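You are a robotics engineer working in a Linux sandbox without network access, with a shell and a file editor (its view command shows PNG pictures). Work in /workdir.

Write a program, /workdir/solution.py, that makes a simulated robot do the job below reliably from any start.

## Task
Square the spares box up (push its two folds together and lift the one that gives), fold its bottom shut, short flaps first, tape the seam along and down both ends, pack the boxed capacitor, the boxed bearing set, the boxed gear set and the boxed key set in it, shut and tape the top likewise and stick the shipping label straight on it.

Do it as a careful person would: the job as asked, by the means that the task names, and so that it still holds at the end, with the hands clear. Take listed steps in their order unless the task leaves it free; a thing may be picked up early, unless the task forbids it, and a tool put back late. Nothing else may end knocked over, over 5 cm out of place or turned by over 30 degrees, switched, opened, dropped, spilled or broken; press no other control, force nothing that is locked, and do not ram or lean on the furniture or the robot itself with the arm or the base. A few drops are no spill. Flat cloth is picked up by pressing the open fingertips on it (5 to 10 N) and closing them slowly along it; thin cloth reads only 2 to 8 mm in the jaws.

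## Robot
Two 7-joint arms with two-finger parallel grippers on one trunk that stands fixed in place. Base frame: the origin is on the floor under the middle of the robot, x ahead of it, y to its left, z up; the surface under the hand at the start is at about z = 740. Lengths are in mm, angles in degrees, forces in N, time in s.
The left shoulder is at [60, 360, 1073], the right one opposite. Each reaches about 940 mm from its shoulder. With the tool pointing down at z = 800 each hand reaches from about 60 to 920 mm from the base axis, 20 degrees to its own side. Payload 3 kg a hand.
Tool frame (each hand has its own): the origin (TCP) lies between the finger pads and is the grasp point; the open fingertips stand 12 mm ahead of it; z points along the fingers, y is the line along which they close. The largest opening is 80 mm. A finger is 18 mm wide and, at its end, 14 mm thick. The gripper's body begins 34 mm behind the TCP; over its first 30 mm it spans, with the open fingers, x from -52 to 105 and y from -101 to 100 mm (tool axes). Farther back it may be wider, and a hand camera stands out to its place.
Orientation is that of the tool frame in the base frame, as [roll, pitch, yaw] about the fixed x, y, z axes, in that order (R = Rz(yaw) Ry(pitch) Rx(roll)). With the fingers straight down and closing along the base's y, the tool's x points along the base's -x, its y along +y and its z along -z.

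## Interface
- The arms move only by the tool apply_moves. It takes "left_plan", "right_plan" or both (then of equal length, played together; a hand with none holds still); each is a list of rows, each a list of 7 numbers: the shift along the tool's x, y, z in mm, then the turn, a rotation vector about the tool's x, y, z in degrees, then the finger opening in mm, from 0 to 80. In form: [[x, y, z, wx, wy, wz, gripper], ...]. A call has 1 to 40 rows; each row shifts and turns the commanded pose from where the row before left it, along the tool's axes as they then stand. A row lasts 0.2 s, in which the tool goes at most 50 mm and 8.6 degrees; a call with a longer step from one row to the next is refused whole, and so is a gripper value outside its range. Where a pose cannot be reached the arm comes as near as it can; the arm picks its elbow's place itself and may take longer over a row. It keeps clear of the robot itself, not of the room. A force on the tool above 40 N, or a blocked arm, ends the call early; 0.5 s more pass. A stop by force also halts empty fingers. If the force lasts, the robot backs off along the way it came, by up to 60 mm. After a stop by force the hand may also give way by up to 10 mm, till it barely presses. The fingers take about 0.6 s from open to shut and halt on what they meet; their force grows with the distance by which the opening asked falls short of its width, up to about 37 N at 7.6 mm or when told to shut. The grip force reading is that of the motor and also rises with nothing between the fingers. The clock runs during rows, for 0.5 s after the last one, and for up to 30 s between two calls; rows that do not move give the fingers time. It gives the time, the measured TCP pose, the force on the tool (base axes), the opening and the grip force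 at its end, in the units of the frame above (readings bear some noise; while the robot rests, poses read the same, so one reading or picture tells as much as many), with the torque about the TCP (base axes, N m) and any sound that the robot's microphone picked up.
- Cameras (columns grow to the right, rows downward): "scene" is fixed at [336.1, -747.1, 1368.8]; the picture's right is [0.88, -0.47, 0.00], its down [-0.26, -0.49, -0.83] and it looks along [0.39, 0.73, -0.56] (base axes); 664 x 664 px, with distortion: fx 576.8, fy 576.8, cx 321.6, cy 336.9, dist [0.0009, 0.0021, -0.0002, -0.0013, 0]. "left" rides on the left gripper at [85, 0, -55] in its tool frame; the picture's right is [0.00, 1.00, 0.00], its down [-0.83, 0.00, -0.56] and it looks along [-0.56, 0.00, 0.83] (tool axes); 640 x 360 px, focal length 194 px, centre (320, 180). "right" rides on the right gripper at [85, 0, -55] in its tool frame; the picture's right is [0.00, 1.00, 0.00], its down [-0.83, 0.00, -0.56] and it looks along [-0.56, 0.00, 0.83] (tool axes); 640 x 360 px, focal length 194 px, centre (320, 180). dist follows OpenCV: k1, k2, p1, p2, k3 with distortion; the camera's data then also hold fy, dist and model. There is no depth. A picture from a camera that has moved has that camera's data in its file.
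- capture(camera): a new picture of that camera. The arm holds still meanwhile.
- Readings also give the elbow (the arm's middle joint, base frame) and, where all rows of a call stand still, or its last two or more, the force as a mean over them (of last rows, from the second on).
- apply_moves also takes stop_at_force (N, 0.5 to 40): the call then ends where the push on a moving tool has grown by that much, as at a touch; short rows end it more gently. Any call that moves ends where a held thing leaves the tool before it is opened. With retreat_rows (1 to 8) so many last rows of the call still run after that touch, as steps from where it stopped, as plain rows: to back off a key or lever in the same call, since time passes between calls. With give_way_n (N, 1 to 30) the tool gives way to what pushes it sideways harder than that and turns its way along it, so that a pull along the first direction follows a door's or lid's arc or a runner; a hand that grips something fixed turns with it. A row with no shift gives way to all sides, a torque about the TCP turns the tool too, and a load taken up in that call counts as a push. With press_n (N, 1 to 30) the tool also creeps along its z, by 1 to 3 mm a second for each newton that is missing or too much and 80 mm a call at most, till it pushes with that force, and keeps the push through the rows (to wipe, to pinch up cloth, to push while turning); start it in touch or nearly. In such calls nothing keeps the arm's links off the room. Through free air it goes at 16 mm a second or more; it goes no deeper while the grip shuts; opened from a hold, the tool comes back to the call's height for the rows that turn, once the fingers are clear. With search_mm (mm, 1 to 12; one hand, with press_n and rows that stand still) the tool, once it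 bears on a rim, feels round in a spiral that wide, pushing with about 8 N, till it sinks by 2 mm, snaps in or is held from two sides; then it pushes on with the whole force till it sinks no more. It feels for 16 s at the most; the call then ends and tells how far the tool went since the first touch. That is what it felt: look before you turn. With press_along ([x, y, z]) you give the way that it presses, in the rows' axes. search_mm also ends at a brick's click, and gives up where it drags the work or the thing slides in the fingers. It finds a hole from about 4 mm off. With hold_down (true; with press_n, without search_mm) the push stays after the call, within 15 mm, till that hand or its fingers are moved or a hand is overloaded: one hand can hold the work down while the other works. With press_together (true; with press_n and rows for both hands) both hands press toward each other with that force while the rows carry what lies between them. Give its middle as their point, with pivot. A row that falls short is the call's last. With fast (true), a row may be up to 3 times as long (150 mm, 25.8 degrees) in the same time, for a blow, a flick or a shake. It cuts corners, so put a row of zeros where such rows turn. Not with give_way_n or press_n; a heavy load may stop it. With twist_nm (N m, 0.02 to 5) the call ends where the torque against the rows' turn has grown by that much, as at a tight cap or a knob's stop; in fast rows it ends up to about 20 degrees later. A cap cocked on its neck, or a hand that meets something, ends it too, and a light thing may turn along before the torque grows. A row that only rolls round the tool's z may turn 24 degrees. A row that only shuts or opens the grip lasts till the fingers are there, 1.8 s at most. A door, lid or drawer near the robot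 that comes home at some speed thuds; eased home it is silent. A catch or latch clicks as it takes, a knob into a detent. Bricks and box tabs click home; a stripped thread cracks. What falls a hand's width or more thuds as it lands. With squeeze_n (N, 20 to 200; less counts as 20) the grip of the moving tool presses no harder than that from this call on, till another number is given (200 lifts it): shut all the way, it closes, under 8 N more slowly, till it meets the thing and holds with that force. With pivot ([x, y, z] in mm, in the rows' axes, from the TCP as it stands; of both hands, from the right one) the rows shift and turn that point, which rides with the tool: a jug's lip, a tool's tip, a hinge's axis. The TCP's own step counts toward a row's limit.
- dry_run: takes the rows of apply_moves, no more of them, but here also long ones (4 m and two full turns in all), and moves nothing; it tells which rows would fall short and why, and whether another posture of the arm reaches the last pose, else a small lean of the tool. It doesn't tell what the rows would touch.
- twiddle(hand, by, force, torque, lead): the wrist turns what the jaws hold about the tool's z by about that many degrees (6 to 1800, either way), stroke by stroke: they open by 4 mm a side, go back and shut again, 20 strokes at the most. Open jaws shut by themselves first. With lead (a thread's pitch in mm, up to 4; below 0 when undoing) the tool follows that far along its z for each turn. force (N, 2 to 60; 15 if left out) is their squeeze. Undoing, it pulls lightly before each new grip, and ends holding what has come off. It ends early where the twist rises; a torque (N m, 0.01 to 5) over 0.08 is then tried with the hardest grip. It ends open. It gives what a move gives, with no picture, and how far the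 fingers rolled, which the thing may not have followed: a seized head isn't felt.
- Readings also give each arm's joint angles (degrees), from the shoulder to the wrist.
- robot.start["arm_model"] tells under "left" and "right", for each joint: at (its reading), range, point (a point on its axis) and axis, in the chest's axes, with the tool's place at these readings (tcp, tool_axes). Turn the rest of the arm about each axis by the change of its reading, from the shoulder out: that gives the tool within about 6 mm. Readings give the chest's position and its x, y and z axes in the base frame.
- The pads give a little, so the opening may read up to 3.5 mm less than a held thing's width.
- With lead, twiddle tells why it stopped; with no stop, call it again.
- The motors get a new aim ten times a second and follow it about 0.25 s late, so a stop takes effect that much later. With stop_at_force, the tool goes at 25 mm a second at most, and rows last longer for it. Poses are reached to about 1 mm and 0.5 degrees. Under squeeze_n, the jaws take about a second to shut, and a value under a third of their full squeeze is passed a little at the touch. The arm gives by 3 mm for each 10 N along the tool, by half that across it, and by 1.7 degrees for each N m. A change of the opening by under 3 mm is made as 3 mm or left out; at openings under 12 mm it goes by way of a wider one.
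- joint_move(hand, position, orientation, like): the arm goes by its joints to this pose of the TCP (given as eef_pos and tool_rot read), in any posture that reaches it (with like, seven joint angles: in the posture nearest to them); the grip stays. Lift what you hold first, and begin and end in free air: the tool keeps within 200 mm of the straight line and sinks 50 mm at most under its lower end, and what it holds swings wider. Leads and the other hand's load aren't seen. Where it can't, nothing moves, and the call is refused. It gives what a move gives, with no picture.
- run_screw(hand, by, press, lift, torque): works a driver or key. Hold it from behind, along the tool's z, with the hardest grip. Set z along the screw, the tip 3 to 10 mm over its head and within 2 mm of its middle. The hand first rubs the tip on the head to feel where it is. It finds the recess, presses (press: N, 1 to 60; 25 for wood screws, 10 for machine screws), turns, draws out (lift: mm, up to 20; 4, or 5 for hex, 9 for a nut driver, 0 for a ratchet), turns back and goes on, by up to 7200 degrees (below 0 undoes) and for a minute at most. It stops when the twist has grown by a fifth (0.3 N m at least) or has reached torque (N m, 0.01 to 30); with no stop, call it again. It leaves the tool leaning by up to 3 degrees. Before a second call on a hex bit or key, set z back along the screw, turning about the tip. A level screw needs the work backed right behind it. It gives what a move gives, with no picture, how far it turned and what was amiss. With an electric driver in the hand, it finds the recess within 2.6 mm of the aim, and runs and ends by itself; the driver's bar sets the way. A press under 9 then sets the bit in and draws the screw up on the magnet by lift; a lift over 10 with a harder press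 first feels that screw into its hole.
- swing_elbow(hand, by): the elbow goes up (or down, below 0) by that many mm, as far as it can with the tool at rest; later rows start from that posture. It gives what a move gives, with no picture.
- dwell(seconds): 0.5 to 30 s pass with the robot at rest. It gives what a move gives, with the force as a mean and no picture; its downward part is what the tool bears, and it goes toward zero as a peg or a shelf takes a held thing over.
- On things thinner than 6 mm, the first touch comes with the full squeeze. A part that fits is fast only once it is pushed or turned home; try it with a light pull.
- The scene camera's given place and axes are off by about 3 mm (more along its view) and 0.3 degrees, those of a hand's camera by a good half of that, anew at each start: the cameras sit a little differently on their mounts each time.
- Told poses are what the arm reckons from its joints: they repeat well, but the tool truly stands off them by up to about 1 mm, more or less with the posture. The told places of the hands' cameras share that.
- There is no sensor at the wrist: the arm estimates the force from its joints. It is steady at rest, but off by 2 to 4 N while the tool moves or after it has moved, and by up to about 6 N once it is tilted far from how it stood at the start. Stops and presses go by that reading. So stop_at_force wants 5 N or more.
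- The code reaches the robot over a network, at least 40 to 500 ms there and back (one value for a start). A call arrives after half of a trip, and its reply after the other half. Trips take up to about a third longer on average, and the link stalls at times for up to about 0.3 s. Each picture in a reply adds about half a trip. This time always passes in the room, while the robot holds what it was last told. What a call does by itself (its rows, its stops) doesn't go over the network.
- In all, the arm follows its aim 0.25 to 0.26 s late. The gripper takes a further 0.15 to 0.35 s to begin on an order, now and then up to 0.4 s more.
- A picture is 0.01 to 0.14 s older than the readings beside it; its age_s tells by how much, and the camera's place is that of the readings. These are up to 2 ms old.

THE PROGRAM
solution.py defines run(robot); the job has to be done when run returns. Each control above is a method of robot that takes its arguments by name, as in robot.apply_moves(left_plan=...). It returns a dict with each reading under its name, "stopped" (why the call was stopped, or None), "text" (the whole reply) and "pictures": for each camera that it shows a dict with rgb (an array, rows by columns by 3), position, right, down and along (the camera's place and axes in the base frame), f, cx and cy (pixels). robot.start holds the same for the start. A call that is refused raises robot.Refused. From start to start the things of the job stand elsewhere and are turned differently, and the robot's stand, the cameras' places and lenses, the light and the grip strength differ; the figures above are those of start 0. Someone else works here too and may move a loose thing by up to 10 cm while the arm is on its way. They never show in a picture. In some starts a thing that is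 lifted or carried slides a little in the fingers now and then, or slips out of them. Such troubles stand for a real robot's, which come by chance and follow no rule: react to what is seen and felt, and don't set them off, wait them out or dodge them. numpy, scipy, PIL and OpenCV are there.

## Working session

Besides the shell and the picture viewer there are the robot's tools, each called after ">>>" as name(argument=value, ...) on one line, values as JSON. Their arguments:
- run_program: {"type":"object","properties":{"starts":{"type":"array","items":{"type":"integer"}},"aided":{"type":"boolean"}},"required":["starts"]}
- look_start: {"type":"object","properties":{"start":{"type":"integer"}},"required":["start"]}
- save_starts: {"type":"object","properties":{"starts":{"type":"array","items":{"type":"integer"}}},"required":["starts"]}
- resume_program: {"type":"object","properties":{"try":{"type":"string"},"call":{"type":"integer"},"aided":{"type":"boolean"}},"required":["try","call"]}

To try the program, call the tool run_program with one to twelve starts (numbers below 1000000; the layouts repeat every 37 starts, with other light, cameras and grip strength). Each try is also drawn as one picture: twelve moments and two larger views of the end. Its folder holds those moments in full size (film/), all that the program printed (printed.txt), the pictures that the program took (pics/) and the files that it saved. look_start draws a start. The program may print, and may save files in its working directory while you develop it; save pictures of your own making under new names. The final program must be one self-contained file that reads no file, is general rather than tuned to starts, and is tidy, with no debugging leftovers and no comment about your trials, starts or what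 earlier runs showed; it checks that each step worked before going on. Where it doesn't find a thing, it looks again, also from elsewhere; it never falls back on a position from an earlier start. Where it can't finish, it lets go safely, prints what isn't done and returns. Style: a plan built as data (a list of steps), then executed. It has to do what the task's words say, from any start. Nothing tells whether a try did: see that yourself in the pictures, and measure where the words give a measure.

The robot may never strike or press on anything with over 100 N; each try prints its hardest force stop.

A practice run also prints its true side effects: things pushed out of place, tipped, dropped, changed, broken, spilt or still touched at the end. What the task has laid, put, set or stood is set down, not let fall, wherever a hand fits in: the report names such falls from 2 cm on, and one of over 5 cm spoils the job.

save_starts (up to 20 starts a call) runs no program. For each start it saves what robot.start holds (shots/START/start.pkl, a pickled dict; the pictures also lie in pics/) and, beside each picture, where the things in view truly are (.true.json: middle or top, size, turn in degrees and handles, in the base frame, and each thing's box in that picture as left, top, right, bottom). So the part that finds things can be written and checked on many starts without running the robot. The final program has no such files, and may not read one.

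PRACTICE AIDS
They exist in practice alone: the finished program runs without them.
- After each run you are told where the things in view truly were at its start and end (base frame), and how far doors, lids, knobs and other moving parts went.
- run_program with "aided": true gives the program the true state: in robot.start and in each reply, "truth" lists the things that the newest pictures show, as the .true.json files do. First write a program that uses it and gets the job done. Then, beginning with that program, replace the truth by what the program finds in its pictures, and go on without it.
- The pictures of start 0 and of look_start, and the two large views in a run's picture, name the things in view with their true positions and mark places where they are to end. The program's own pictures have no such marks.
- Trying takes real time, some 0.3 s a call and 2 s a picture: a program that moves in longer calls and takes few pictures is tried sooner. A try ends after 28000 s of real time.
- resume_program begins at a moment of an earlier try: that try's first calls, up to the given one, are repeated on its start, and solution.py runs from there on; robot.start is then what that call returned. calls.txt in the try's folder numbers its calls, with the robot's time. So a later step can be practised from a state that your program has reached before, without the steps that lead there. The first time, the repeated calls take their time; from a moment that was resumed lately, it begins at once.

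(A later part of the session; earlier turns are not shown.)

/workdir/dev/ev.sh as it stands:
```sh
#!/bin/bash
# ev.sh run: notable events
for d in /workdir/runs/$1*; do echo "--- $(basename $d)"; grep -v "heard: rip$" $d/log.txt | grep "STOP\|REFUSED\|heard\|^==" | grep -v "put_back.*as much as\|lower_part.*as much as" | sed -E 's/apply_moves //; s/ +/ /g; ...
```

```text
push the box open: the left and the right hand stopped (stopped in row 5 (right hand): the force on the tool passed its limit at 40 N (the readings are from after the stop); the commanded pose is now the measured one)
end 24@457 stick the labe t1159 e[-0.3 0.8 0.5] [91 90 85 82]/90.0 [90 90 90 90]

start 67: the program ran to its end; ended at 1266 s after 482 calls; force stops 0; side effects: none; picture: runs/075_start67/film.png
truly, at the start (base frame, mm): spares box middle [655.0, -4.0, 742.0], turned -73.0 degrees; boxed capacitor middle [592.0, 302.0, 767.0], turned -22.0 degrees; spares box inside top [612.0, -17.0, 818.0], turned -73.0 degrees; boxed bearing set middle [687.0, 264.0, 766.0], turned -16.0 degrees; boxed gear set middle [628.0, 400.0, 769.0], turned -27.0 degrees; boxed key set middle [726.0, 372.0, 765.0], turned -10.0 degrees; shipping label middle [910.0, -239.0, 815.0], turned -88.0 degrees; spares box back bottom flap middle [613.0, -173.0, 751.0], turned to 0.0 degrees (shut 90.0, open 0.0); spares box back wall middle [698.0, -147.0, 751.0], turned to 178.0 degrees (shut 90.0, open 0.0); spares box front bottom flap middle [569.0, -29.0, 742.0], turned to 0.0 degrees (shut 90.0, open 0.0); spares box left bottom flap middle [563.0, 5.0, 748.0], turned to 0.0 degrees (shut 90.0, open 0.0); spares box back top flap middle [783.0, -122.0, 751.0], turned to 0.0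 degrees (shut 90.0, open 0.0); spares box left wall middle [644.0, 30.0, 748.0], turned to 2.0 degrees (shut 90.0, open 0.0); spares box front top flap middle [740.0, 22.0, 742.0], turned to 0.0 degrees (shut 90.0, open 0.0); spares box left top flap middle [726.0, 54.0, 748.0], turned to 0.0 degrees (shut 90.0, open 0.0); picking board middle [657.0, 337.0, 746.0], turned -19.0 degrees
truly, at the end (base frame, mm): spares box middle [606.0, -40.0, 792.0], turned 176.0 degrees; shipping label middle [609.0, 3.0, 845.0], turned -94.0 degrees; spares box front top flap middle [609.0, -2.0, 843.0], turned to 90.3 degrees (shut 90.0, open 0.0); spares box back top flap middle [609.0, 76.0, 843.0], turned to 90.2 degrees (shut 90.0, open 0.0); spares box right top flap middle [536.0, 43.0, 839.0], turned to 90.0 degrees (shut 90.0, open 0.0); spares box left top flap middle [682.0, 31.0, 839.0], turned to 90.0 degrees (shut 90.0, open 0.0); spares box back wall middle [612.0, 114.0, 792.0], turned to 91.9 degrees (shut 90.0, open 0.0); spares box right wall middle [497.0, 45.0, 792.0], turned to 88.1 degrees (shut 90.0, open 0.0); spares box left wall middle [721.0, 30.0, 792.0], turned to 88.1 degrees (shut 90.0, open 0.0); spares box back bottom flap middle [609.0, 76.0, 742.0], turned to 90.0 degrees (shut 90.0, open 0.0); picking board middle [657.0, 337.0, 746.0], turned -19.0 degrees
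truly, parts that move: spares box back bottom flap turns from 90 (shut) to 0 (open) degrees: 0 at the start, -8.7 to 90.3 on the way, 90 at the end; spares box back wall turns from 90 (shut) to 0 (open) degrees: 178 at the start, 46.4 to 178 on the way, 91.9 at the end; spares box front bottom flap turns from 90 (shut) to 0 (open) degrees: 0 at the start, -0.7 to 90.3 on the way, 90 at the end; spares box left bottom flap turns from 90 (shut) to 0 (open) degrees: 0 at the start, -2.2 to 114.5 on the way, 89.7 at the end; spares box back top flap turns from 90 (shut) to 0 (open) degrees: 0 at the start, -60.7 to 90.3 on the way, 90.2 at the end; spares box left wall turns from 90 (shut) to 0 (open) degrees: 2 at the start, 2 to 133.6 on the way, 88.1 at the end; spares box front top flap turns from 90 (shut) to 0 (open) degrees: 0 at the start, -60.4 to 90.3 on the way, 90.3 at the end; spares box left top flap turns from 90 (shut) to 0 (open) degrees: 0 at the start, -1.2 to 115.2 on the way, 90 at the end
pack the gear set: the left hand stopped (stopped in row 14 (left hand): the held thing left the tool; the commanded pose is now the measured one)
end 24@460 stick the labe t1264 e[-1.2 -0.2 0.3] [91 80 84 81]/88.1 [90 90 90 90]

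start 32: the program ran to its end; ended at 995 s after 457 calls; force stops 0; side effects: none; picture: runs/075_start32/film.png
truly, at the start (base frame, mm): spares box middle [585.0, -143.0, 742.0], turned -89.0 degrees; boxed capacitor middle [772.0, 316.0, 767.0], turned -174.0 degrees; spares box inside top [541.0, -144.0, 818.0], turned -89.0 degrees; boxed bearing set middle [671.0, 305.0, 766.0], turned -169.0 degrees; boxed gear set middle [786.0, 212.0, 769.0], turned -179.0 degrees; boxed key set middle [686.0, 191.0, 765.0], turned -162.0 degrees; shipping label middle [845.0, -283.0, 815.0], turned -107.0 degrees; spares box left bottom flap middle [500.0, -110.0, 748.0], turned to 0.0 degrees (shut 90.0, open 0.0); spares box front bottom flap middle [497.0, -145.0, 742.0], turned to 0.0 degrees (shut 90.0, open 0.0); spares box left wall middle [585.0, -108.0, 748.0], turned to 2.0 degrees (shut 90.0, open 0.0); spares box back bottom flap middle [500.0, -295.0, 751.0], turned to 0.0 degrees (shut 90.0, open 0.0); spares box back wall middle [589.0, -293.0, 751.0], turned to 178.0 degrees (shut 90.0, open 0.0); spares box right bottom flap middle [505.0, -330.0, 744.0], turned to -0.0 degrees (shut 90.0, open 0.0); spares box right wall middle [590.0, -328.0, 744.0], turned to 2.0 degrees (shut 90.0, open 0.0); spares box left top flap middle [670.0, -106.0, 748.0], turned to 0.0 degrees (shut 90.0, open 0.0); spares box front top flap middle [674.0, -141.0, 742.0], turned to 0.0 degrees (shut 90.0, open 0.0)
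truly, at the end (base frame, mm): spares box middle [595.0, -73.0, 792.0], turned -178.0 degrees; shipping label middle [597.0, -26.0, 845.0], turned -88.0 degrees; spares box front top flap middle [594.0, -35.0, 843.0], turned to 90.3 degrees (shut 90.0, open 0.0); spares box back top flap middle [590.0, 42.0, 843.0], turned to 90.2 degrees (shut 90.0, open 0.0); spares box right top flap middle [518.0, 1.0, 839.0], turned to 90.0 degrees (shut 90.0, open 0.0); spares box left top flap middle [666.0, 6.0, 839.0], turned to 90.0 degrees (shut 90.0, open 0.0); spares box back wall middle [589.0, 80.0, 792.0], turned to 90.2 degrees (shut 90.0, open 0.0); spares box right wall middle [480.0, -1.0, 792.0], turned to 89.8 degrees (shut 90.0, open 0.0); spares box left wall middle [704.0, 8.0, 792.0], turned to 89.8 degrees (shut 90.0, open 0.0); picking board middle [731.0, 254.0, 746.0], turned -171.0 degrees
truly, parts that move: spares box left bottom flap turns from 90 (shut) to 0 (open) degrees: 0 at the start, -2 to 114.7 on the way, 89.7 at the end; spares box front bottom flap turns from 90 (shut) to 0 (open) degrees: 0 at the start, -0.3 to 90.3 on the way, 90 at the end; spares box left wall turns from 90 (shut) to 0 (open) degrees: 2 at the start, 2 to 134.4 on the way, 89.8 at the end; spares box back bottom flap turns from 90 (shut) to 0 (open) degrees: 0 at the start, -9.6 to 90.1 on the way, 90 at the end; spares box back wall turns from 90 (shut) to 0 (open) degrees: 178 at the start, 45.6 to 178 on the way, 90.2 at the end; spares box right bottom flap turns from 90 (shut) to 0 (open) degrees: -0 at the start, -1.8 to 114.8 on the way, 89.7 at the end; spares box right wall turns from 90 (shut) to 0 (open) degrees: 2 at the start, 2 to 134.4 on the way,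 89.8 at the end; spares box left top flap turns from 90 (shut) to 0 (open) degrees: 0 at the start, -0.2 to 115 on the way, 90 at the end
end 24@435 stick the labe t995 e[0.4 1.4 0.3] [90 90 78 83]/89.8 [90 90 90 90]

start 70: the program ran to its end; ended at 1004 s after 446 calls; force stops 0; side effects: none; picture: runs/075_start70/film.png
truly, at the start (base frame, mm): spares box middle [616.0, -190.0, 742.0], turned -68.0 degrees; boxed capacitor middle [635.0, 117.0, 767.0], turned -39.0 degrees; spares box inside top [574.0, -207.0, 818.0], turned -68.0 degrees; boxed bearing set middle [715.0, 53.0, 766.0], turned -33.0 degrees; boxed gear set middle [699.0, 201.0, 769.0], turned -44.0 degrees; boxed key set middle [784.0, 145.0, 765.0], turned -27.0 degrees; shipping label middle [913.0, -354.0, 815.0], turned -66.0 degrees; spares box back bottom flap middle [588.0, -362.0, 751.0], turned to 0.0 degrees (shut 90.0, open 0.0); picking board middle [708.0, 132.0, 746.0], turned -36.0 degrees; spares box right bottom flap middle [605.0, -394.0, 744.0], turned to -0.0 degrees (shut 90.0, open 0.0); spares box back wall middle [671.0, -330.0, 751.0], turned to 178.0 degrees (shut 90.0, open 0.0); spares box front bottom flap middle [533.0, -223.0, 742.0], turned to 0.0 degrees (shut 90.0, open 0.0); spares box left bottom flap middle [524.0, -189.0, 748.0], turned to 0.0 degrees (shut 90.0, open 0.0); spares box right wall middle [684.0, -363.0, 744.0], turned to 2.0 degrees (shut 90.0, open 0.0); spares box left wall middle [603.0, -158.0, 748.0], turned to 2.0 degrees (shut 90.0, open 0.0); spares box back top flap middle [753.0, -297.0, 751.0], turned to 0.0 degrees (shut 90.0, open 0.0)
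truly, at the end (base frame, mm): spares box middle [628.0, -238.0, 792.0], turned -177.0 degrees; shipping label middle [625.0, -193.0, 845.0], turned -87.0 degrees; spares box back top flap middle [621.0, -123.0, 843.0], turned to 90.1 degrees (shut 90.0, open 0.0); spares box front top flap middle [626.0, -200.0, 843.0], turned to 90.2 degrees (shut 90.0, open 0.0); spares box right top flap middle [550.0, -164.0, 839.0], turned to 89.9 degrees (shut 90.0, open 0.0); spares box left top flap middle [697.0, -158.0, 839.0], turned to 89.9 degrees (shut 90.0, open 0.0); spares box back wall middle [619.0, -84.0, 792.0], turned to 90.6 degrees (shut 90.0, open 0.0); spares box right wall middle [512.0, -166.0, 792.0], turned to 89.4 degrees (shut 90.0, open 0.0); spares box left wall middle [735.0, -156.0, 792.0], turned to 89.4 degrees (shut 90.0, open 0.0); picking board middle [708.0, 132.0, 746.0], turned -36.0 degrees
truly, parts that move: spares box back bottom flap turns from 90 (shut) to 0 (open) degrees: 0 at the start, -9 to 90.3 on the way, 90 at the end; spares box right bottom flap turns from 90 (shut) to 0 (open) degrees: -0 at the start, -3.2 to 114.5 on the way, 89.7 at the end; spares box back wall turns from 90 (shut) to 0 (open) degrees: 178 at the start, 46.8 to 178 on the way, 90.6 at the end; spares box front bottom flap turns from 90 (shut) to 0 (open) degrees: 0 at the start, -0.2 to 90.3 on the way, 90 at the end; spares box left bottom flap turns from 90 (shut) to 0 (open) degrees: 0 at the start, -1 to 114.7 on the way, 89.7 at the end; spares box right wall turns from 90 (shut) to 0 (open) degrees: 2 at the start, 2 to 133.2 on the way, 89.4 at the end; spares box left wall turns from 90 (shut) to 0 (open) degrees: 2 at the start, 2 to 133.2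 on the way, 89.4 at the end; spares box back top flap turns from 90 (shut) to 0 (open) degrees: 0 at the start, -61.1 to 90.2 on the way, 90.1 at the end
end 24@423 stick the labe t1003 e[-1. -1. -0.3] [91 90 82 76]/89.4 [90 90 90 90]

start 71: the program ran to its end; ended at 999 s after 443 calls; force stops 0; side effects: none; picture: runs/075_start71/film.png
truly, at the start (base frame, mm): spares box middle [564.0, -92.0, 742.0], turned -104.0 degrees; boxed capacitor middle [683.0, 147.0, 767.0], turned 25.0 degrees; spares box inside top [520.0, -81.0, 818.0], turned -104.0 degrees; boxed bearing set middle [776.0, 190.0, 766.0], turned 30.0 degrees; boxed gear set middle [636.0, 240.0, 769.0], turned 20.0 degrees; boxed key set middle [724.0, 292.0, 765.0], turned 37.0 degrees; shipping label middle [819.0, -366.0, 815.0], turned -55.0 degrees; spares box back wall middle [527.0, -237.0, 751.0], turned to 178.0 degrees (shut 90.0, open 0.0); spares box back top flap middle [613.0, -259.0, 751.0], turned to 0.0 degrees (shut 90.0, open 0.0); spares box right wall middle [518.0, -271.0, 744.0], turned to 2.0 degrees (shut 90.0, open 0.0); spares box right top flap middle [601.0, -292.0, 744.0], turned to -0.0 degrees (shut 90.0, open 0.0); spares box back bottom flap middle [441.0, -215.0, 751.0], turned to 0.0 degrees (shut 90.0, open 0.0); spares box right bottom flap middle [436.0, -250.0, 744.0], turned to -0.0 degrees (shut 90.0, open 0.0); spares box front top flap middle [650.0, -114.0, 742.0], turned to 0.0 degrees (shut 90.0, open 0.0); spares box left wall middle [572.0, -58.0, 748.0], turned to 2.0 degrees (shut 90.0, open 0.0); spares box left top flap middle [655.0, -79.0, 748.0], turned to 0.0 degrees (shut 90.0, open 0.0)
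truly, at the end (base frame, mm): spares box middle [626.0, -163.0, 792.0], turned -177.0 degrees; shipping label middle [628.0, -114.0, 845.0], turned -87.0 degrees; spares box back top flap middle [619.0, -48.0, 843.0], turned to 90.2 degrees (shut 90.0, open 0.0); spares box front top flap middle [624.0, -125.0, 843.0], turned to 90.3 degrees (shut 90.0, open 0.0); spares box right top flap middle [548.0, -90.0, 839.0], turned to 90.0 degrees (shut 90.0, open 0.0); spares box left top flap middle [695.0, -82.0, 839.0], turned to 90.0 degrees (shut 90.0, open 0.0); spares box back wall middle [617.0, -9.0, 792.0], turned to 90.1 degrees (shut 90.0, open 0.0); spares box right wall middle [510.0, -92.0, 792.0], turned to 89.9 degrees (shut 90.0, open 0.0); spares box left wall middle [733.0, -80.0, 792.0], turned to 89.9 degrees (shut 90.0, open 0.0); picking board middle [702.0, 219.0, 746.0], turned 28.0 degrees; label feeder middle [840.0, -351.0, 777.0], turned -55.0 degrees
truly, parts that move: spares box back wall turns from 90 (shut) to 0 (open) degrees: 178 at the start, 45.6 to 178 on the way, 90.1 at the end; spares box back top flap turns from 90 (shut) to 0 (open) degrees: 0 at the start, -60.9 to 90.3 on the way, 90.2 at the end; spares box right wall turns from 90 (shut) to 0 (open) degrees: 2 at the start, 2 to 134.4 on the way, 89.9 at the end; spares box right top flap turns from 90 (shut) to 0 (open) degrees: -0 at the start, -0.4 to 115 on the way, 90 at the end; spares box back bottom flap turns from 90 (shut) to 0 (open) degrees: 0 at the start, -10.2 to 90.3 on the way, 90 at the end; spares box right bottom flap turns from 90 (shut) to 0 (open) degrees: -0 at the start, -1.1 to 114.7 on the way, 89.7 at the end; spares box front top flap turns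 from 90 (shut) to 0 (open) degrees: 0 at the start, -60.9 to 90.3 on the way, 90.3 at the end; spares box left wall turns from 90 (shut) to 0 (open) degrees: 2 at the start, 2 to 134.4 on the way, 89.9 at the end
end 24@421 stick the labe t998 e[-0.4 0.2 0.4] [90 90 85 84]/89.9 [90 90 90 90]

start 73: the program ran to its end; ended at 1137 s after 439 calls; force stops 0; side effects: none; picture: runs/075_start73/film.png
truly, at the start (base frame, mm): spares box middle [596.0, -120.0, 742.0], turned -100.0 degrees; boxed capacitor middle [811.0, 274.0, 767.0], turned 154.0 degrees; spares box inside top [552.0, -112.0, 818.0], turned -100.0 degrees; boxed bearing set middle [719.0, 318.0, 766.0], turned 160.0 degrees; boxed gear set middle [768.0, 178.0, 769.0], turned 149.0 degrees; boxed key set middle [673.0, 213.0, 765.0], turned 166.0 degrees; shipping label middle [869.0, -324.0, 815.0], turned -113.0 degrees; spares box back wall middle [570.0, -267.0, 751.0], turned to 178.0 degrees (shut 90.0, open 0.0); spares box back top flap middle [658.0, -283.0, 751.0], turned to 0.0 degrees (shut 90.0, open 0.0); spares box right wall middle [564.0, -302.0, 744.0], turned to 2.0 degrees (shut 90.0, open 0.0); spares box back bottom flap middle [483.0, -252.0, 751.0], turned to 0.0 degrees (shut 90.0, open 0.0); spares box right top flap middle [648.0, -316.0, 744.0], turned to -0.0 degrees (shut 90.0, open 0.0); spares box right bottom flap middle [481.0, -288.0, 744.0], turned to -0.0 degrees (shut 90.0, open 0.0); spares box left wall middle [602.0, -85.0, 748.0], turned to 2.0 degrees (shut 90.0, open 0.0); spares box front top flap middle [683.0, -135.0, 742.0], turned to 0.0 degrees (shut 90.0, open 0.0); spares box front bottom flap middle [508.0,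 -105.0, 742.0], turned to 0.0 degrees (shut 90.0, open 0.0)
truly, at the end (base frame, mm): spares box middle [578.0, -83.0, 792.0], turned -180.0 degrees; shipping label middle [579.0, -35.0, 845.0], turned -89.0 degrees; spares box front top flap middle [578.0, -44.0, 843.0], turned to 90.2 degrees (shut 90.0, open 0.0); spares box back top flap middle [578.0, 33.0, 843.0], turned to 90.2 degrees (shut 90.0, open 0.0); spares box right top flap middle [504.0, -6.0, 839.0], turned to 89.9 degrees (shut 90.0, open 0.0); spares box left top flap middle [652.0, -5.0, 839.0], turned to 89.9 degrees (shut 90.0, open 0.0); spares box back wall middle [577.0, 71.0, 792.0], turned to 90.2 degrees (shut 90.0, open 0.0); spares box right wall middle [466.0, -6.0, 792.0], turned to 89.8 degrees (shut 90.0, open 0.0); spares box left wall middle [690.0, -5.0, 792.0], turned to 89.8 degrees (shut 90.0, open 0.0); picking board middle [744.0, 243.0, 746.0], turned 157.0 degrees
truly, parts that move: spares box back wall turns from 90 (shut) to 0 (open) degrees: 178 at the start, 45.6 to 178 on the way, 90.2 at the end; spares box back top flap turns from 90 (shut) to 0 (open) degrees: 0 at the start, -60.5 to 90.3 on the way, 90.2 at the end; spares box right wall turns from 90 (shut) to 0 (open) degrees: 2 at the start, 2 to 134.4 on the way, 89.8 at the end; spares box back bottom flap turns from 90 (shut) to 0 (open) degrees: 0 at the start, -9.5 to 90.3 on the way, 90 at the end; spares box right top flap turns from 90 (shut) to 0 (open) degrees: -0 at the start, -1.8 to 114.6 on the way, 89.9 at the end; spares box right bottom flap turns from 90 (shut) to 0 (open) degrees: -0 at the start, -0.6 to 115 on the way, 89.7 at the end; spares box left wall turns from 90 (shut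) to 0 (open) degrees: 2 at the start, 2 to 134.4 on the way, 89.8 at the end; spares box front top flap turns from 90 (shut) to 0 (open) degrees: 0 at the start, -60.3 to 90.3 on the way, 90.2 at the end
end 24@416 stick the labe t1136 e[-0.5 3.6 1. ] [89 90 77 85]/89.8 [90 90 90 90]

start 43: the program ran to its end; ended at 1074 s after 479 calls; force stops 0; side effects: none; picture: runs/075_start43/film.png
truly, at the start (base frame, mm): spares box middle [674.0, -85.0, 742.0], turned -104.0 degrees; boxed capacitor middle [772.0, 351.0, 767.0], turned 178.0 degrees; spares box inside top [631.0, -74.0, 818.0], turned -104.0 degrees; boxed bearing set middle [669.0, 354.0, 766.0], turned -176.0 degrees; boxed gear set middle [771.0, 246.0, 769.0], turned 173.0 degrees; boxed key set middle [670.0, 239.0, 765.0], turned -170.0 degrees; shipping label middle [903.0, -286.0, 815.0], turned -81.0 degrees; spares box back wall middle [637.0, -230.0, 751.0], turned to 178.0 degrees (shut 90.0, open 0.0); spares box right wall middle [628.0, -264.0, 744.0], turned to 2.0 degrees (shut 90.0, open 0.0); spares box back bottom flap middle [551.0, -208.0, 751.0], turned to 0.0 degrees (shut 90.0, open 0.0); spares box right bottom flap middle [546.0, -243.0, 744.0], turned to -0.0 degrees (shut 90.0, open 0.0); spares box back top flap middle [723.0, -252.0, 751.0], turned to 0.0 degrees (shut 90.0, open 0.0); spares box right top flap middle [711.0, -285.0, 744.0], turned to -0.0 degrees (shut 90.0, open 0.0); spares box front bottom flap middle [588.0, -63.0, 742.0], turned to 0.0 degrees (shut 90.0, open 0.0); red tape gun middle [722.0, -460.0, 769.0], turned 6.0 degrees; spares box left wall middle [683.0, -51.0, 748.0], turned to 2.0 degrees (shut 90.0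, open 0.0)
truly, at the end (base frame, mm): spares box middle [616.0, -102.0, 792.0], turned -177.0 degrees; shipping label middle [614.0, -58.0, 845.0], turned -87.0 degrees; spares box front top flap middle [614.0, -64.0, 843.0], turned to 90.3 degrees (shut 90.0, open 0.0); spares box back top flap middle [606.0, 13.0, 843.0], turned to 90.2 degrees (shut 90.0, open 0.0); spares box right top flap middle [537.0, -29.0, 839.0], turned to 90.0 degrees (shut 90.0, open 0.0); spares box left top flap middle [684.0, -22.0, 839.0], turned to 90.0 degrees (shut 90.0, open 0.0); spares box back wall middle [604.0, 51.0, 792.0], turned to 91.3 degrees (shut 90.0, open 0.0); spares box right wall middle [498.0, -31.0, 792.0], turned to 88.7 degrees (shut 90.0, open 0.0); spares box left wall middle [722.0, -19.0, 792.0], turned to 88.7 degrees (shut 90.0, open 0.0); picking board middle [723.0, 295.0, 746.0], turned -179.0 degrees
truly, parts that move: spares box back wall turns from 90 (shut) to 0 (open) degrees: 178 at the start, 46 to 178 on the way, 91.3 at the end; spares box right wall turns from 90 (shut) to 0 (open) degrees: 2 at the start, 2 to 134 on the way, 88.7 at the end; spares box back bottom flap turns from 90 (shut) to 0 (open) degrees: 0 at the start, -8.4 to 90.3 on the way, 90 at the end; spares box right bottom flap turns from 90 (shut) to 0 (open) degrees: -0 at the start, -1.6 to 114.5 on the way, 89.7 at the end; spares box back top flap turns from 90 (shut) to 0 (open) degrees: 0 at the start, -60.8 to 90.3 on the way, 90.2 at the end; spares box right top flap turns from 90 (shut) to 0 (open) degrees: -0 at the start, -1.5 to 115.1 on the way, 90 at the end; spares box front bottom flap turns from 90 (shut) to 0 (open) degrees: 0 at the start, -0.5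 to 90.3 on the way, 90 at the end; spares box left wall turns from 90 (shut) to 0 (open) degrees: 2 at the start, 2 to 134 on the way, 88.7 at the end
pack the gear set: the hand missed the gear set
end 24@458 stick the labe t1074 e[-1.9 -0.3 0.2] [92 82 85 81]/88.7 [90 90 90 90]
```

```bash
cd /workdir; dev/ev.sh 075 2>&1 | cut -c1-220 | head -60; grep -E "^[0-9]+ " runs/075_start26/log.txt | sed -n 1,45p | cut -c1-250
```

```text
--- 075_start26
--- 075_start32
== 8 tape the bottom
 >> heard: snap
== 21 tape the top
 >> heard: snap, rip
 >> heard: snap
== 23 peel the label off
430 t937.8 take_label:1864<outcome:1977<attempt:1988 STOP in row 4 (right hand): the held thing left the tool
--- 075_start37
== 8 tape the bottom
 >> heard: snap
== 21 tape the top
 >> heard: snap, rip
 >> heard: snap
== 23 peel the label off
432 t996.9 take_label:1864<outcome:1977<attempt:1988 STOP in row 3 (right hand): the held thing left the tool
--- 075_start43
== 8 tape the bottom
 >> heard: snap
== 14 pack the gear set
266 t601.8 fetch_part:1769<take_part:1777<pack:1812 STOP in row 7 (left hand): the force on the tool changed by as much as was asked
== 21 tape the top
 >> heard: snap, rip
 >> heard: snap
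--- 075_start56
== 8 tape the bottom
 >> heard: thud
107 t238.9 withdraw:1656<tape_seam:1673<outcome:1977 STOP in row 1 (right hand): the held thing left the tool
--- 075_start59
== 8 tape the bottom
 >> heard: snap
== 21 tape the top
 >> heard: snap
--- 075_start64
== 8 tape the bottom
 >> heard: snap
--- 075_start66
== 1 push the box open
20 t40.1 follow:1165<open_box:1174<outcome:1977 STOP in row 5 (right hand): the force on the tool passed its limit at 40 N (the readings are from after the stop)
== 8 tape the bottom
 >> heard: snap
== 21 tape the top
 >> heard: snap, rip
 >> heard: snap
--- 075_start67
== 8 tape the bottom
 >> heard: snap
== 14 pack the gear set
256 t672.9 cross:765<travel:787<lower_part:1796 STOP in row 14 (left hand): the held thing left the tool
 >> heard: thud
272 t716.8 fetch_part:1769<take_part:1777<pack:1812 STOP in row 8 (left hand): the force on the tool changed by as much as was asked
== 21 tape the top
 >> heard: snap, rip
 >> heard: snap
== 23 peel the label off
455 t1198.4 take_label:1864<outcome:1977<attempt:1988 STOP in row 4 (right hand): the held thing left the tool
--- 075_start70
== 8 tape the bottom
 >> heard: snap
1 t2.7 apply_moves cross:765<travel:787<peer:806 | l [ 469.5  190.  1150. ] F[-0.4  0.5  1.9] w80.0 | r [ 470.3 -290.8 1150.7] F[0.7 0.7 1.1] w80.0
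2 t2.7 capture look:686<peer:807<views_from:920 left
3 t2.7 capture look:686<peer:807<views_from:920 right
4 t10.5 apply_moves cross:765<travel:787<peer:806 | l [ 547.5    2.7 1060. ] F[-1.1  1.1  1.2] w80.0 | r [ 547.6 -246.7 1058.5] F[ 1.4 -1.2 -1.1] w80.0
5 t10.5 capture look:686<peer:807<views_of:924 left
6 t10.5 capture look:686<peer:807<views_of:924 right
7 t14.6 apply_moves cross:765<travel:787<travel_both:798 | l [588.   84.3 844.6] F[ 1.5 -0.1  1.3] w0.0 | r [ 555.1 -324.4  843.9] F[ 1.5 -1.3  0.9] w0.0
8 t15.9 apply_moves open_box:1169<outcome:1977<attempt:1988 | l [587.7  85.  771.4] F[-0.3  0.7  3. ] w0.0 | r [ 555.4 -323.4  771.6] F[ 0.2 -1.2 -0.3] w0.0
9 t18.3 apply_moves open_box:1170<outcome:1977<attempt:1988 | l [587.2  84.6 753.5] F[0.3 1.2 1.5] w0.0 | r [ 556.5 -324.6  753.9] F[1.5 0.2 1. ] w0.0
10 t20.5 apply_moves follow:1165<open_box:1172<outcome:1977 | l [587.1  73.5 753.6] F[ 1.3 15.2  2.2] w0.0 | r [ 557.3 -312.3  753.8] F[  2.5 -14.9   1.4] w0.0
11 t24.6 apply_moves follow:1165<open_box:1173<outcome:1977 | l [587.6  66.  812.9] F[ 0.2 17.   3.5] w0.0 | r [ 557.1 -312.6  753.6] F[  0.8 -18.5  -1.9] w0.0
12 t31.6 apply_moves follow:1165<open_box:1174<outcome:1977 | l [583.2  22.1 898.6] F[-0.4  1.3  2.3] w0.0 | r [ 568.3 -175.7  904.4] F[ 0.8 -4.1  1. ] w0.0
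13 t38.1 dwell wait:689<open_box:1175<outcome:1977 | l [583.   22.  898.8] F[-0.3  0.7  2.1] w0.0 | r [ 568.3 -176.   904.4] F[ 0.9 -3.9  1.1] w0.0
14 t43.1 apply_moves follow:1165<open_box:1176<outcome:1977 | l [587.2  72.5 760.8] F[-5.4  2.3 13.1] w0.0 | r [ 559.9 -275.   853.4] F[ 1.3 -0.8 -0.4] w0.0
15 t45.2 apply_moves open_box:1177<outcome:1977<attempt:1988 | l [589.7 112.7 755.5] F[ 1.1 -0.2  0.7] w0.0 | r [ 557.1 -314.5  853.3] F[ 0.9 -1.7 -0.9] w0.0
16 t48.0 apply_moves cross:765<travel:787<peer:806 | l [ 547.9   29.8 1109.4] F[ 1.8  0.1 -0.3] w80.0 | r [ 548.6 -219.9 1111.5] F[ 0.8 -0.9  0.5] w80.0
17 t48.0 capture look:686<peer:807<views_of:924 left
18 t48.0 capture look:686<peer:807<views_of:924 right
19 t51.1 apply_moves cross:765<travel:787<park:801 | l [ 548.4   30.7 1109.1] F[1.6 0.9 0.4] w80.0 | r [ 470.6 -439.7 1099.7] F[ 1.6 -0.5 -0.6] w80.0
20 t55.0 joint_move swing:754<travel:786<stand_box:1214 | l [ 410.2   37.8 1059.4] F[-0.6  2.4  1.8] w80.0 | r [ 470.5 -439.7 1099.8] F[ 2.  -1.7  0.1] w80.0
21 t56.7 apply_moves cross:765<travel:787<stand_box:1214 | l [410.1 -32.2 934.6] F[1.6 1.7 3.3] w45.0 | r [ 470.5 -439.7 1099.9] F[ 0.  -1.7  0.5] w80.0
22 t57.9 apply_moves stand_box:1215<outcome:1977<attempt:1988 | l [410.4 -32.  864.7] F[2.5 1.5 2.6] w45.0 | r [ 470.4 -439.8 1099.8] F[ 0.8 -1.9 -0.3] w80.0
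23 t60.3 apply_moves stand_box:1216<outcome:1977<attempt:1988 | l [455.1 -35.1 864.6] F[1.4 2.2 1. ] w45.0 | r [ 470.4 -439.8 1099.8] F[ 0.8 -2.  -0.4] w80.0
24 t62.2 apply_moves grip:738<stand_box:1218<outcome:1977 | l [455.2 -35.3 864.9] F[2.3 1.8 3. ] w3.2 | r [ 470.5 -439.8 1099.8] F[ 0.9 -2.  -0.3] w80.0
25 t64.0 apply_moves stand_box:1220<outcome:1977<attempt:1988 | l [497.2   1.4 914. ] F[1.3 1.3 0. ] w2.8 | r [ 470.4 -439.8 1100. ] F[ 1.4 -2.4  1. ] w80.0
26 t65.6 apply_moves grip:738<get_clear:1963<outcome:1982 | l [497.6   2.2 912.9] F[ 1.1  1.9 -0.4] w43.6 | r [ 470.5 -439.9 1099.8] F[ 2.3 -2.7 -0.6] w80.0
27 t66.6 apply_moves get_clear:1967<outcome:1982<attempt:1988 | l [473.   15.1 922.1] F[1.9 0.3 0.1] w43.6 | r [ 470.5 -440.1 1099.6] F[ 1.2 -0.8  0.9] w80.0
28 t68.1 apply_moves rise:749<get_clear:1968<outcome:1982 | l [ 474.1   15.8 1059.3] F[0.5 2.2 2.1] w43.6 | r [ 470.5 -439.6 1099.8] F[-0.1 -1.2 -0.6] w80.0
29 t72.4 joint_move swing:754<travel:786<peer:806 | l [ 547.6  104.2 1109.6] F[-0.1 -0.2  0.4] w43.6 | r [ 470.5 -439.7 1099.8] F[ 2.2 -3.4  0.6] w80.0
30 t74.7 apply_moves cross:765<travel:787<peer:806 | l [ 548.1   34.1 1110.3] F[-1.5  1.5 -0.4] w79.6 | r [ 548.2 -215.2 1109.7] F[ 0.  -2.2  1.1] w80.0
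31 t74.7 capture look:686<peer:807<views_of:924 left
32 t74.7 capture look:686<peer:807<views_of:924 right
33 t77.3 apply_moves cross:765<travel:787<peer:806 | l [ 467.7   64.4 1109.9] F[ 0.5 -1.  -0.9] w79.6 | r [ 467.4 -186.3 1110.4] F[ 0.8 -2.4  0.2] w80.0
34 t77.3 capture look:686<peer:807<views_of:924 left
35 t77.3 capture look:686<peer:807<views_of:924 right
36 t80.7 apply_moves cross:765<travel:787<park:801 | l [ 467.7   64.2 1110. ] F[ 0.  -1.  -0.4] w79.6 | r [ 469.6 -439.7 1099.7] F[ 1.  -1.5  2.5] w80.0
37 t84.1 joint_move swing:754<travel:786<stand_box:1214 | l [ 317.    53.6 1059.9] F[0.6 3.7 2.4] w79.6 | r [ 469.6 -439.5 1099.9] F[ 1.8 -1.9  0.3] w80.0
38 t86.0 apply_moves cross:765<travel:787<stand_box:1214 | l [316.7 -16.7 958.1] F[1.1 1.8 2.5] w44.4 | r [ 469.8 -439.8 1099.7] F[ 0.9 -0.9  0. ] w80.0
39 t87.2 apply_moves stand_box:1215<outcome:1977<attempt:1988 | l [317.3 -16.4 888.1] F[0.  2.  1.1] w44.4 | r [ 469.6 -439.5 1099.9] F[-0.1 -0.9 -0.1] w80.0
40 t89.6 apply_moves stand_box:1216<outcome:1977<attempt:1988 | l [361.8  -9.6 888.3] F[-0.8  3.4  1.4] w44.4 | r [ 469.6 -439.5 1099.9] F[-0.3 -0.9 -0.2] w80.0
41 t91.2 apply_moves grip:738<stand_box:1218<outcome:1977 | l [362.7 -10.4 891.3] F[0.  1.  7.5] w5.0 | r [ 469.6 -439.6 1099.9] F[-0.3 -1.  -0.2] w80.0
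42 t96.5 apply_moves stand_box:1220<outcome:1977<attempt:1988 | l [ 564.3   27.1 1017.5] F[0.7 0.6 0.4] w2.8 | r [ 469.5 -440.2 1099.8] F[ 1.  -1.3  1.3] w80.0
43 t98.2 apply_moves grip:738<get_clear:1963<outcome:1982 | l [ 564.1   27.1 1017. ] F[0.6 0.  1.2] w44.0 | r [ 469.6 -439.6 1099.9] F[-0.2 -0.4  1.4] w80.0
44 t99.2 apply_moves get_clear:1967<outcome:1982<attempt:1988 | l [ 559.2   44.8 1028.1] F[0.9 0.7 0.8] w44.0 | r [ 469.6 -439.6 1099.9] F[1.6 0.3 1.5] w80.0
45 t100.0 apply_moves rise:749<travel:785<peer:806 | l [ 558.6   45.6 1038. ] F[0.9 1.1 1.2] w44.0 | r [ 469.5 -439.6 1099.9] F[ 0.6 -1.   1.9] w80.0
```

```bash
cd /workdir; grep -E "^[0-9]+ " runs/075_start64/log.txt | sed -n 186,225p | cut -c1-250; grep -E "^[0-9]+ " runs/075_start66/log.txt | sed -n 1,30p | cut -c1-250
```

```text
186 t468.5 capture look:686<peer:807<views_of:924 right
187 t472.9 apply_moves cross:765<travel:787<park:801 | l [ 567.4   64.9 1110.2] F[ 0.3 -1.4 -0.9] w79.9 | r [ 469.3 -440.5 1100.2] F[1.2 1.1 1.5] w79.9
188 t477.1 apply_moves cross:765<travel:787<peer:806 | l [707.7 243.9 929.6] F[-0.1 -0.5  1. ] w79.9 | r [ 469.7 -440.2 1100.2] F[1.6 1.7 1.2] w79.9
189 t477.1 capture look:686<peer:807<see_part:984 left
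190 t483.6 apply_moves cross:765<travel:787<peer:806 | l [683.5 282.2 904. ] F[1.  0.  1.1] w79.9 | r [ 469.3 -440.3 1100.3] F[2.1 1.5 1. ] w79.9
191 t483.6 capture look:686<peer:807<see_part:984 left
192 t487.8 apply_moves reach_part:1748<take_part:1778<pack:1812 | l [684.2 284.1 818.8] F[-0.5  1.6  2.7] w66.0 | r [ 469.5 -440.3 1100.3] F[0.8 1.  0.7] w79.9
193 t490.0 apply_moves take:892<take_part:1782<pack:1812 | l [684.4 285.6 783.5] F[-0.1  0.4  0.3] w66.0 | r [ 469.6 -440.2 1100.2] F[1.  0.8 1.1] w79.9
194 t492.9 apply_moves grip:738<take:894<take_part:1782 | l [684.1 285.2 783.5] F[-0.1  0.6  0.2] w40.8 | r [ 469.6 -440.2 1100.2] F[1.  0.7 1. ] w79.9
195 t494.6 apply_moves take_part:1783<pack:1812<outcome:1977 | l [684.1 285.1 843.6] F[-1.  -0.4 -1.6] w40.8 | r [ 469.8 -440.2 1100.2] F[0.4 1.2 1. ] w79.9
196 t497.4 apply_moves cross:765<travel:787<peer:806 | l [684.1 285.  843.5] F[-1.  -0.2 -0.1] w40.8 | r [ 567.2 -184.  1110. ] F[ 1.3 -0.2 -0.2] w79.9
197 t497.4 capture look:686<peer:807<views_of:924 right
198 t500.8 apply_moves cross:765<travel:787<park:801 | l [684.4 284.9 843.5] F[-0.3 -0.5 -0.1] w40.8 | r [ 469.3 -440.3 1100.7] F[2.6 0.2 0.8] w79.9
199 t503.4 apply_moves rise:749<travel:785<lower_part:1796 | l [ 685.1  285.  1059.3] F[ 0.9 -0.2 -2. ] w40.5 | r [ 469.5 -439.9 1100.6] F[ 1.2  1.5 -0.6] w79.9
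200 t507.9 joint_move swing:754<travel:786<lower_part:1796 | l [ 596.5   17.7 1059.3] F[ 0.4  0.9 -0.3] w40.5 | r [ 469.5 -440.  1100.6] F[1.  1.6 0.1] w79.9
201 t510.7 apply_moves cross:765<travel:787<lower_part:1796 | l [595.7 -52.1 966. ] F[ 1.5 -0.2  0.4] w40.5 | r [ 469.4 -439.9 1100.6] F[2.8 3.5 0.2] w79.9
202 t518.4 apply_moves lower_part:1799<pack:1814<outcome:1977 | l [612.9 -56.9 814. ] F[ 0.3 -1.7 -1.7] w40.5 | r [ 469.5 -439.9 1100.6] F[2.  1.5 0.3] w79.9
203 t522.2 apply_moves lower_part:1803<pack:1814<outcome:1977 | l [615.4 -54.5 790. ] F[ 1.5 -1.7  1. ] w40.5 | r [ 469.5 -439.9 1100.6] F[2.3 1.3 0.2] w79.9 STOP stopped in row 13 (left hand): the force on the tool changed by as much as was asked; t
204 t523.9 apply_moves grip:738<release:900<lower_part:1804 | l [615.4 -54.4 789.9] F[ 1.7 -1.6  1.4] w50.7 | r [ 469.5 -439.9 1100.6] F[2.  1.5 0.3] w79.9
205 t527.6 apply_moves lower_part:1806<pack:1814<outcome:1977 | l [595.4 -51.2 860.5] F[ 3.6 -1.7 -0.8] w50.7 | r [ 469.6 -439.9 1100.6] F[ 0.8  2.4 -1. ] w79.9
206 t529.6 apply_moves lower_part:1807<pack:1814<outcome:1977 | l [595.5 -50.9 964.6] F[ 1.8 -1.5 -0.5] w50.7 | r [ 469.7 -439.9 1100.5] F[1.2 1.8 2.5] w79.9
207 t531.1 apply_moves rise:749<travel:785<peer:806 | l [ 594.8  -51.2 1059.9] F[ 1.4  1.1 -0.8] w50.7 | r [ 469.6 -439.9 1100.5] F[2.7 1.6 0.4] w79.9
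208 t536.0 joint_move swing:754<travel:786<peer:806 | l [ 566.9  136.1 1110. ] F[ 0.8 -1.9  0. ] w50.7 | r [ 469.5 -439.8 1100.6] F[ 1.6  0.6 -0.2] w79.9
209 t538.9 apply_moves cross:765<travel:787<peer:806 | l [ 567.    65.5 1109.8] F[ 2.1  0.6 -0.5] w79.6 | r [ 565.8 -183.2 1109.1] F[ 2.1  1.4 -0.5] w79.9
210 t538.9 capture look:686<peer:807<views_of:924 left
211 t538.9 capture look:686<peer:807<views_of:924 right
212 t542.8 apply_moves cross:765<travel:787<park:801 | l [ 566.8   65.3 1109.9] F[ 2.2  0.8 -1. ] w79.6 | r [ 470.5 -441.  1100.9] F[1.  2.2 0.3] w79.9
213 t547.0 apply_moves cross:765<travel:787<peer:806 | l [707.2 244.  930.9] F[ 2.1 -0.9  0.8] w79.6 | r [ 471.  -440.5 1100.7] F[0.2 1.6 0. ] w79.9
214 t547.0 capture look:686<peer:807<see_part:984 left
215 t549.5 apply_moves cross:765<travel:787<peer:806 | l [ 677.6  242.9 1080.3] F[1.3 0.4 1. ] w79.6 | r [ 470.9 -440.6 1100.8] F[ 2.9  0.9 -0.6] w79.9
216 t549.5 capture look:686<peer:807<see_part:984 left
217 t552.3 apply_moves cross:765<travel:787<peer:806 | l [ 470.   230.4 1119.3] F[ 1.3  0.3 -0.6] w79.6 | r [ 470.9 -440.5 1100.8] F[1.3 2.1 0.1] w79.9
218 t552.3 capture look:686<peer:807<see_part:984 left
219 t555.4 apply_moves cross:765<travel:787<peer:806 | l [ 519.5  -20.2 1119.3] F[ 0.9 -1.9 -1.6] w79.6 | r [ 470.9 -440.7 1100.7] F[ 1.6  1.5 -1.1] w79.9
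220 t555.4 capture look:686<peer:807<see_part:984 left
221 t559.6 apply_moves cross:765<travel:787<peer:806 | l [ 567.    65.4 1111. ] F[ 0.8 -2.5  0.9] w79.6 | r [ 565.8 -182.9 1110.2] F[1.3 0.3 0.6] w79.9
222 t559.6 capture look:686<peer:807<views_of:924 left
223 t559.6 capture look:686<peer:807<views_of:924 right
224 t563.6 apply_moves cross:765<travel:787<park:801 | l [ 566.3   65.6 1110.7] F[ 2.1 -1.8  0. ] w79.6 | r [ 470.1 -441.1 1099.6] F[1.2 1.1 0.1] w79.9
225 t567.7 apply_moves cross:765<travel:787<peer:806 | l [706.8 243.3 930.9] F[ 1.5 -1.   0.5] w79.6 | r [ 470.2 -440.7 1099.5] F[ 0.9  2.3 -0.2] w79.9
1 t2.5 apply_moves cross:765<travel:787<peer:806 | l [ 469.9  189.9 1149.7] F[-2.3  1.  -0.5] w80.0 | r [ 470.  -290.2 1149.9] F[-0.7  0.1  0.2] w80.0
2 t2.5 capture look:686<peer:807<views_from:920 left
3 t2.5 capture look:686<peer:807<views_from:920 right
4 t10.3 apply_moves cross:765<travel:787<peer:806 | l [ 536.7   39.5 1059.6] F[-1.6  0.5  1. ] w80.0 | r [ 536.2 -210.8 1059.5] F[-0.7  0.9 -0.3] w80.0
5 t10.3 capture look:686<peer:807<views_of:924 left
6 t10.3 capture look:686<peer:807<views_of:924 right
7 t14.5 apply_moves cross:765<travel:787<travel_both:798 | l [525.   19.1 841.6] F[ 0.5 -0.6 -0.4] w40.0 | r [ 511.5 -180.2  843. ] F[ 0.7  0.5 -1.7] w40.0
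8 t15.9 apply_moves drag_flat_box:1118<place_flat_box:1132<open_box:1161 | l [525.8  19.6 773.3] F[-0.7 -0.5 -2. ] w40.0 | r [ 512.2 -179.5  772. ] F[-0.8  0.6  0.2] w40.0
9 t17.7 apply_moves drag_flat_box:1119<place_flat_box:1132<open_box:1161 | l [525.5  20.4 763.3] F[-2.8  3.4  9.4] w40.0 | r [ 512.4 -179.2  764.6] F[-7.1 -2.9 18.4] w39.5
10 t19.7 apply_moves drag_flat_box:1121<place_flat_box:1132<open_box:1161 | l [540.   23.  762.6] F[-3.9  8.1  7.6] w40.0 | r [ 554.1 -176.   764.7] F[-5.1  1.8 14.3] w40.0
11 t20.9 apply_moves drag_flat_box:1122<place_flat_box:1132<open_box:1161 | l [539.   21.6 782.6] F[-0.3  0.3 -2.3] w40.0 | r [ 553.5 -177.9  780.8] F[-0.4  1.  -1.1] w40.0
12 t24.1 apply_moves cross:765<travel:787<peer:806 | l [ 566.4   50.  1060.7] F[ 1.   1.6 -3.2] w80.0 | r [ 566.4 -199.9 1059.2] F[ 0.7  1.  -0.9] w80.0
13 t24.1 capture look:686<peer:807<views_of:924 left
14 t24.1 capture look:686<peer:807<views_of:924 right
15 t28.3 apply_moves cross:765<travel:787<travel_both:798 | l [592.1 130.3 844. ] F[ 0.6  1.3 -0.4] w0.0 | r [ 591.  -279.6  844.2] F[-0.1  0.7 -0.2] w0.0
16 t29.7 apply_moves open_box:1169<outcome:1977<attempt:1988 | l [592.4 130.3 771. ] F[-0.8  1.5 -2.1] w0.0 | r [ 590.6 -279.1  771.3] F[ 0.3  0.1 -0.4] w0.0
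17 t31.6 apply_moves open_box:1170<outcome:1977<attempt:1988 | l [592.5 130.3 753. ] F[ 0.6  0.2 -1. ] w0.0 | r [ 590.1 -279.7  753.2] F[-1.5  1.5  0.5] w0.0
18 t34.0 apply_moves follow:1165<open_box:1172<outcome:1977 | l [592.8 119.7 753.1] F[-0.3 16.4  4.2] w0.0 | r [ 590.6 -268.4  753.2] F[ -0.5 -15.3  -0.9] w0.0
19 t38.4 apply_moves follow:1165<open_box:1173<outcome:1977 | l [593.2 113.5 811.4] F[-0.5 20.8 -0.6] w0.0 | r [ 590.2 -271.   752.6] F[  0.  -19.8  -4.2] w0.0
20 t40.1 apply_moves follow:1165<open_box:1174<outcome:1977 | l [593.2 107.9 828.4] F[ 0.5  3.4 -0.9] w0.0 | r [ 590.7 -270.2  765.1] F[-0.1 -3.8 -3.1] w7.2 STOP stopped in row 5 (right hand): the force on the tool passed its limit at 40 N (the readi
21 t42.0 apply_moves grip:738<get_clear:1963<outcome:1982 | l [592.9 108.  828.7] F[ 0.1  4.7 -0.8] w43.5 | r [ 590.8 -270.   765.2] F[ 0.1 -3.7 -3.3] w0.0
22 t43.8 apply_moves grip:738<get_clear:1963<outcome:1982 | l [593.6 106.9 828.8] F[0.7 0.3 0.8] w43.5 | r [ 590.7 -268.9  765.6] F[ 0.7  0.5 -2.2] w44.0
23 t45.0 apply_moves get_clear:1967<outcome:1982<attempt:1988 | l [593.1 106.1 859. ] F[-0.1  0.9 -3.9] w43.5 | r [ 590.8 -268.8  765.6] F[ 0.8  0.7 -2.2] w44.0
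24 t46.9 apply_moves rise:749<get_clear:1968<outcome:1982 | l [ 593.5  107.2 1060.7] F[ 0.3  1.  -2.2] w43.5 | r [ 590.9 -268.8  765.5] F[ 1.   0.5 -1.6] w44.0
25 t48.1 apply_moves get_clear:1967<outcome:1982<attempt:1988 | l [ 593.5  107.1 1060.2] F[-0.6  1.1 -0.3] w43.5 | r [ 590.2 -268.6  795.8] F[ 0.4  0.  -1.1] w44.0
26 t50.1 apply_moves rise:749<get_clear:1968<outcome:1982 | l [ 593.6  107.  1060.3] F[ 0.4 -0.5 -2.3] w43.5 | r [ 590.  -269.7 1060.4] F[-0.5  1.4 -0.9] w44.0
27 t51.8 apply_moves cross:765<travel:787<peer:806 | l [ 566.8   50.4 1110.5] F[-0.5  1.9 -1.5] w79.5 | r [ 565.6 -199.  1110.6] F[-0.8 -0.4 -2.4] w80.0
28 t51.8 capture look:686<peer:807<views_of:924 left
29 t51.8 capture look:686<peer:807<views_of:924 right
30 t54.8 apply_moves cross:765<travel:787<peer:806 | l [ 566.6   50.5 1059.8] F[-1.8  1.3 -0.7] w79.5 | r [ 567.5 -199.3 1059.6] F[-0.1  0.2 -0.9] w80.0
```

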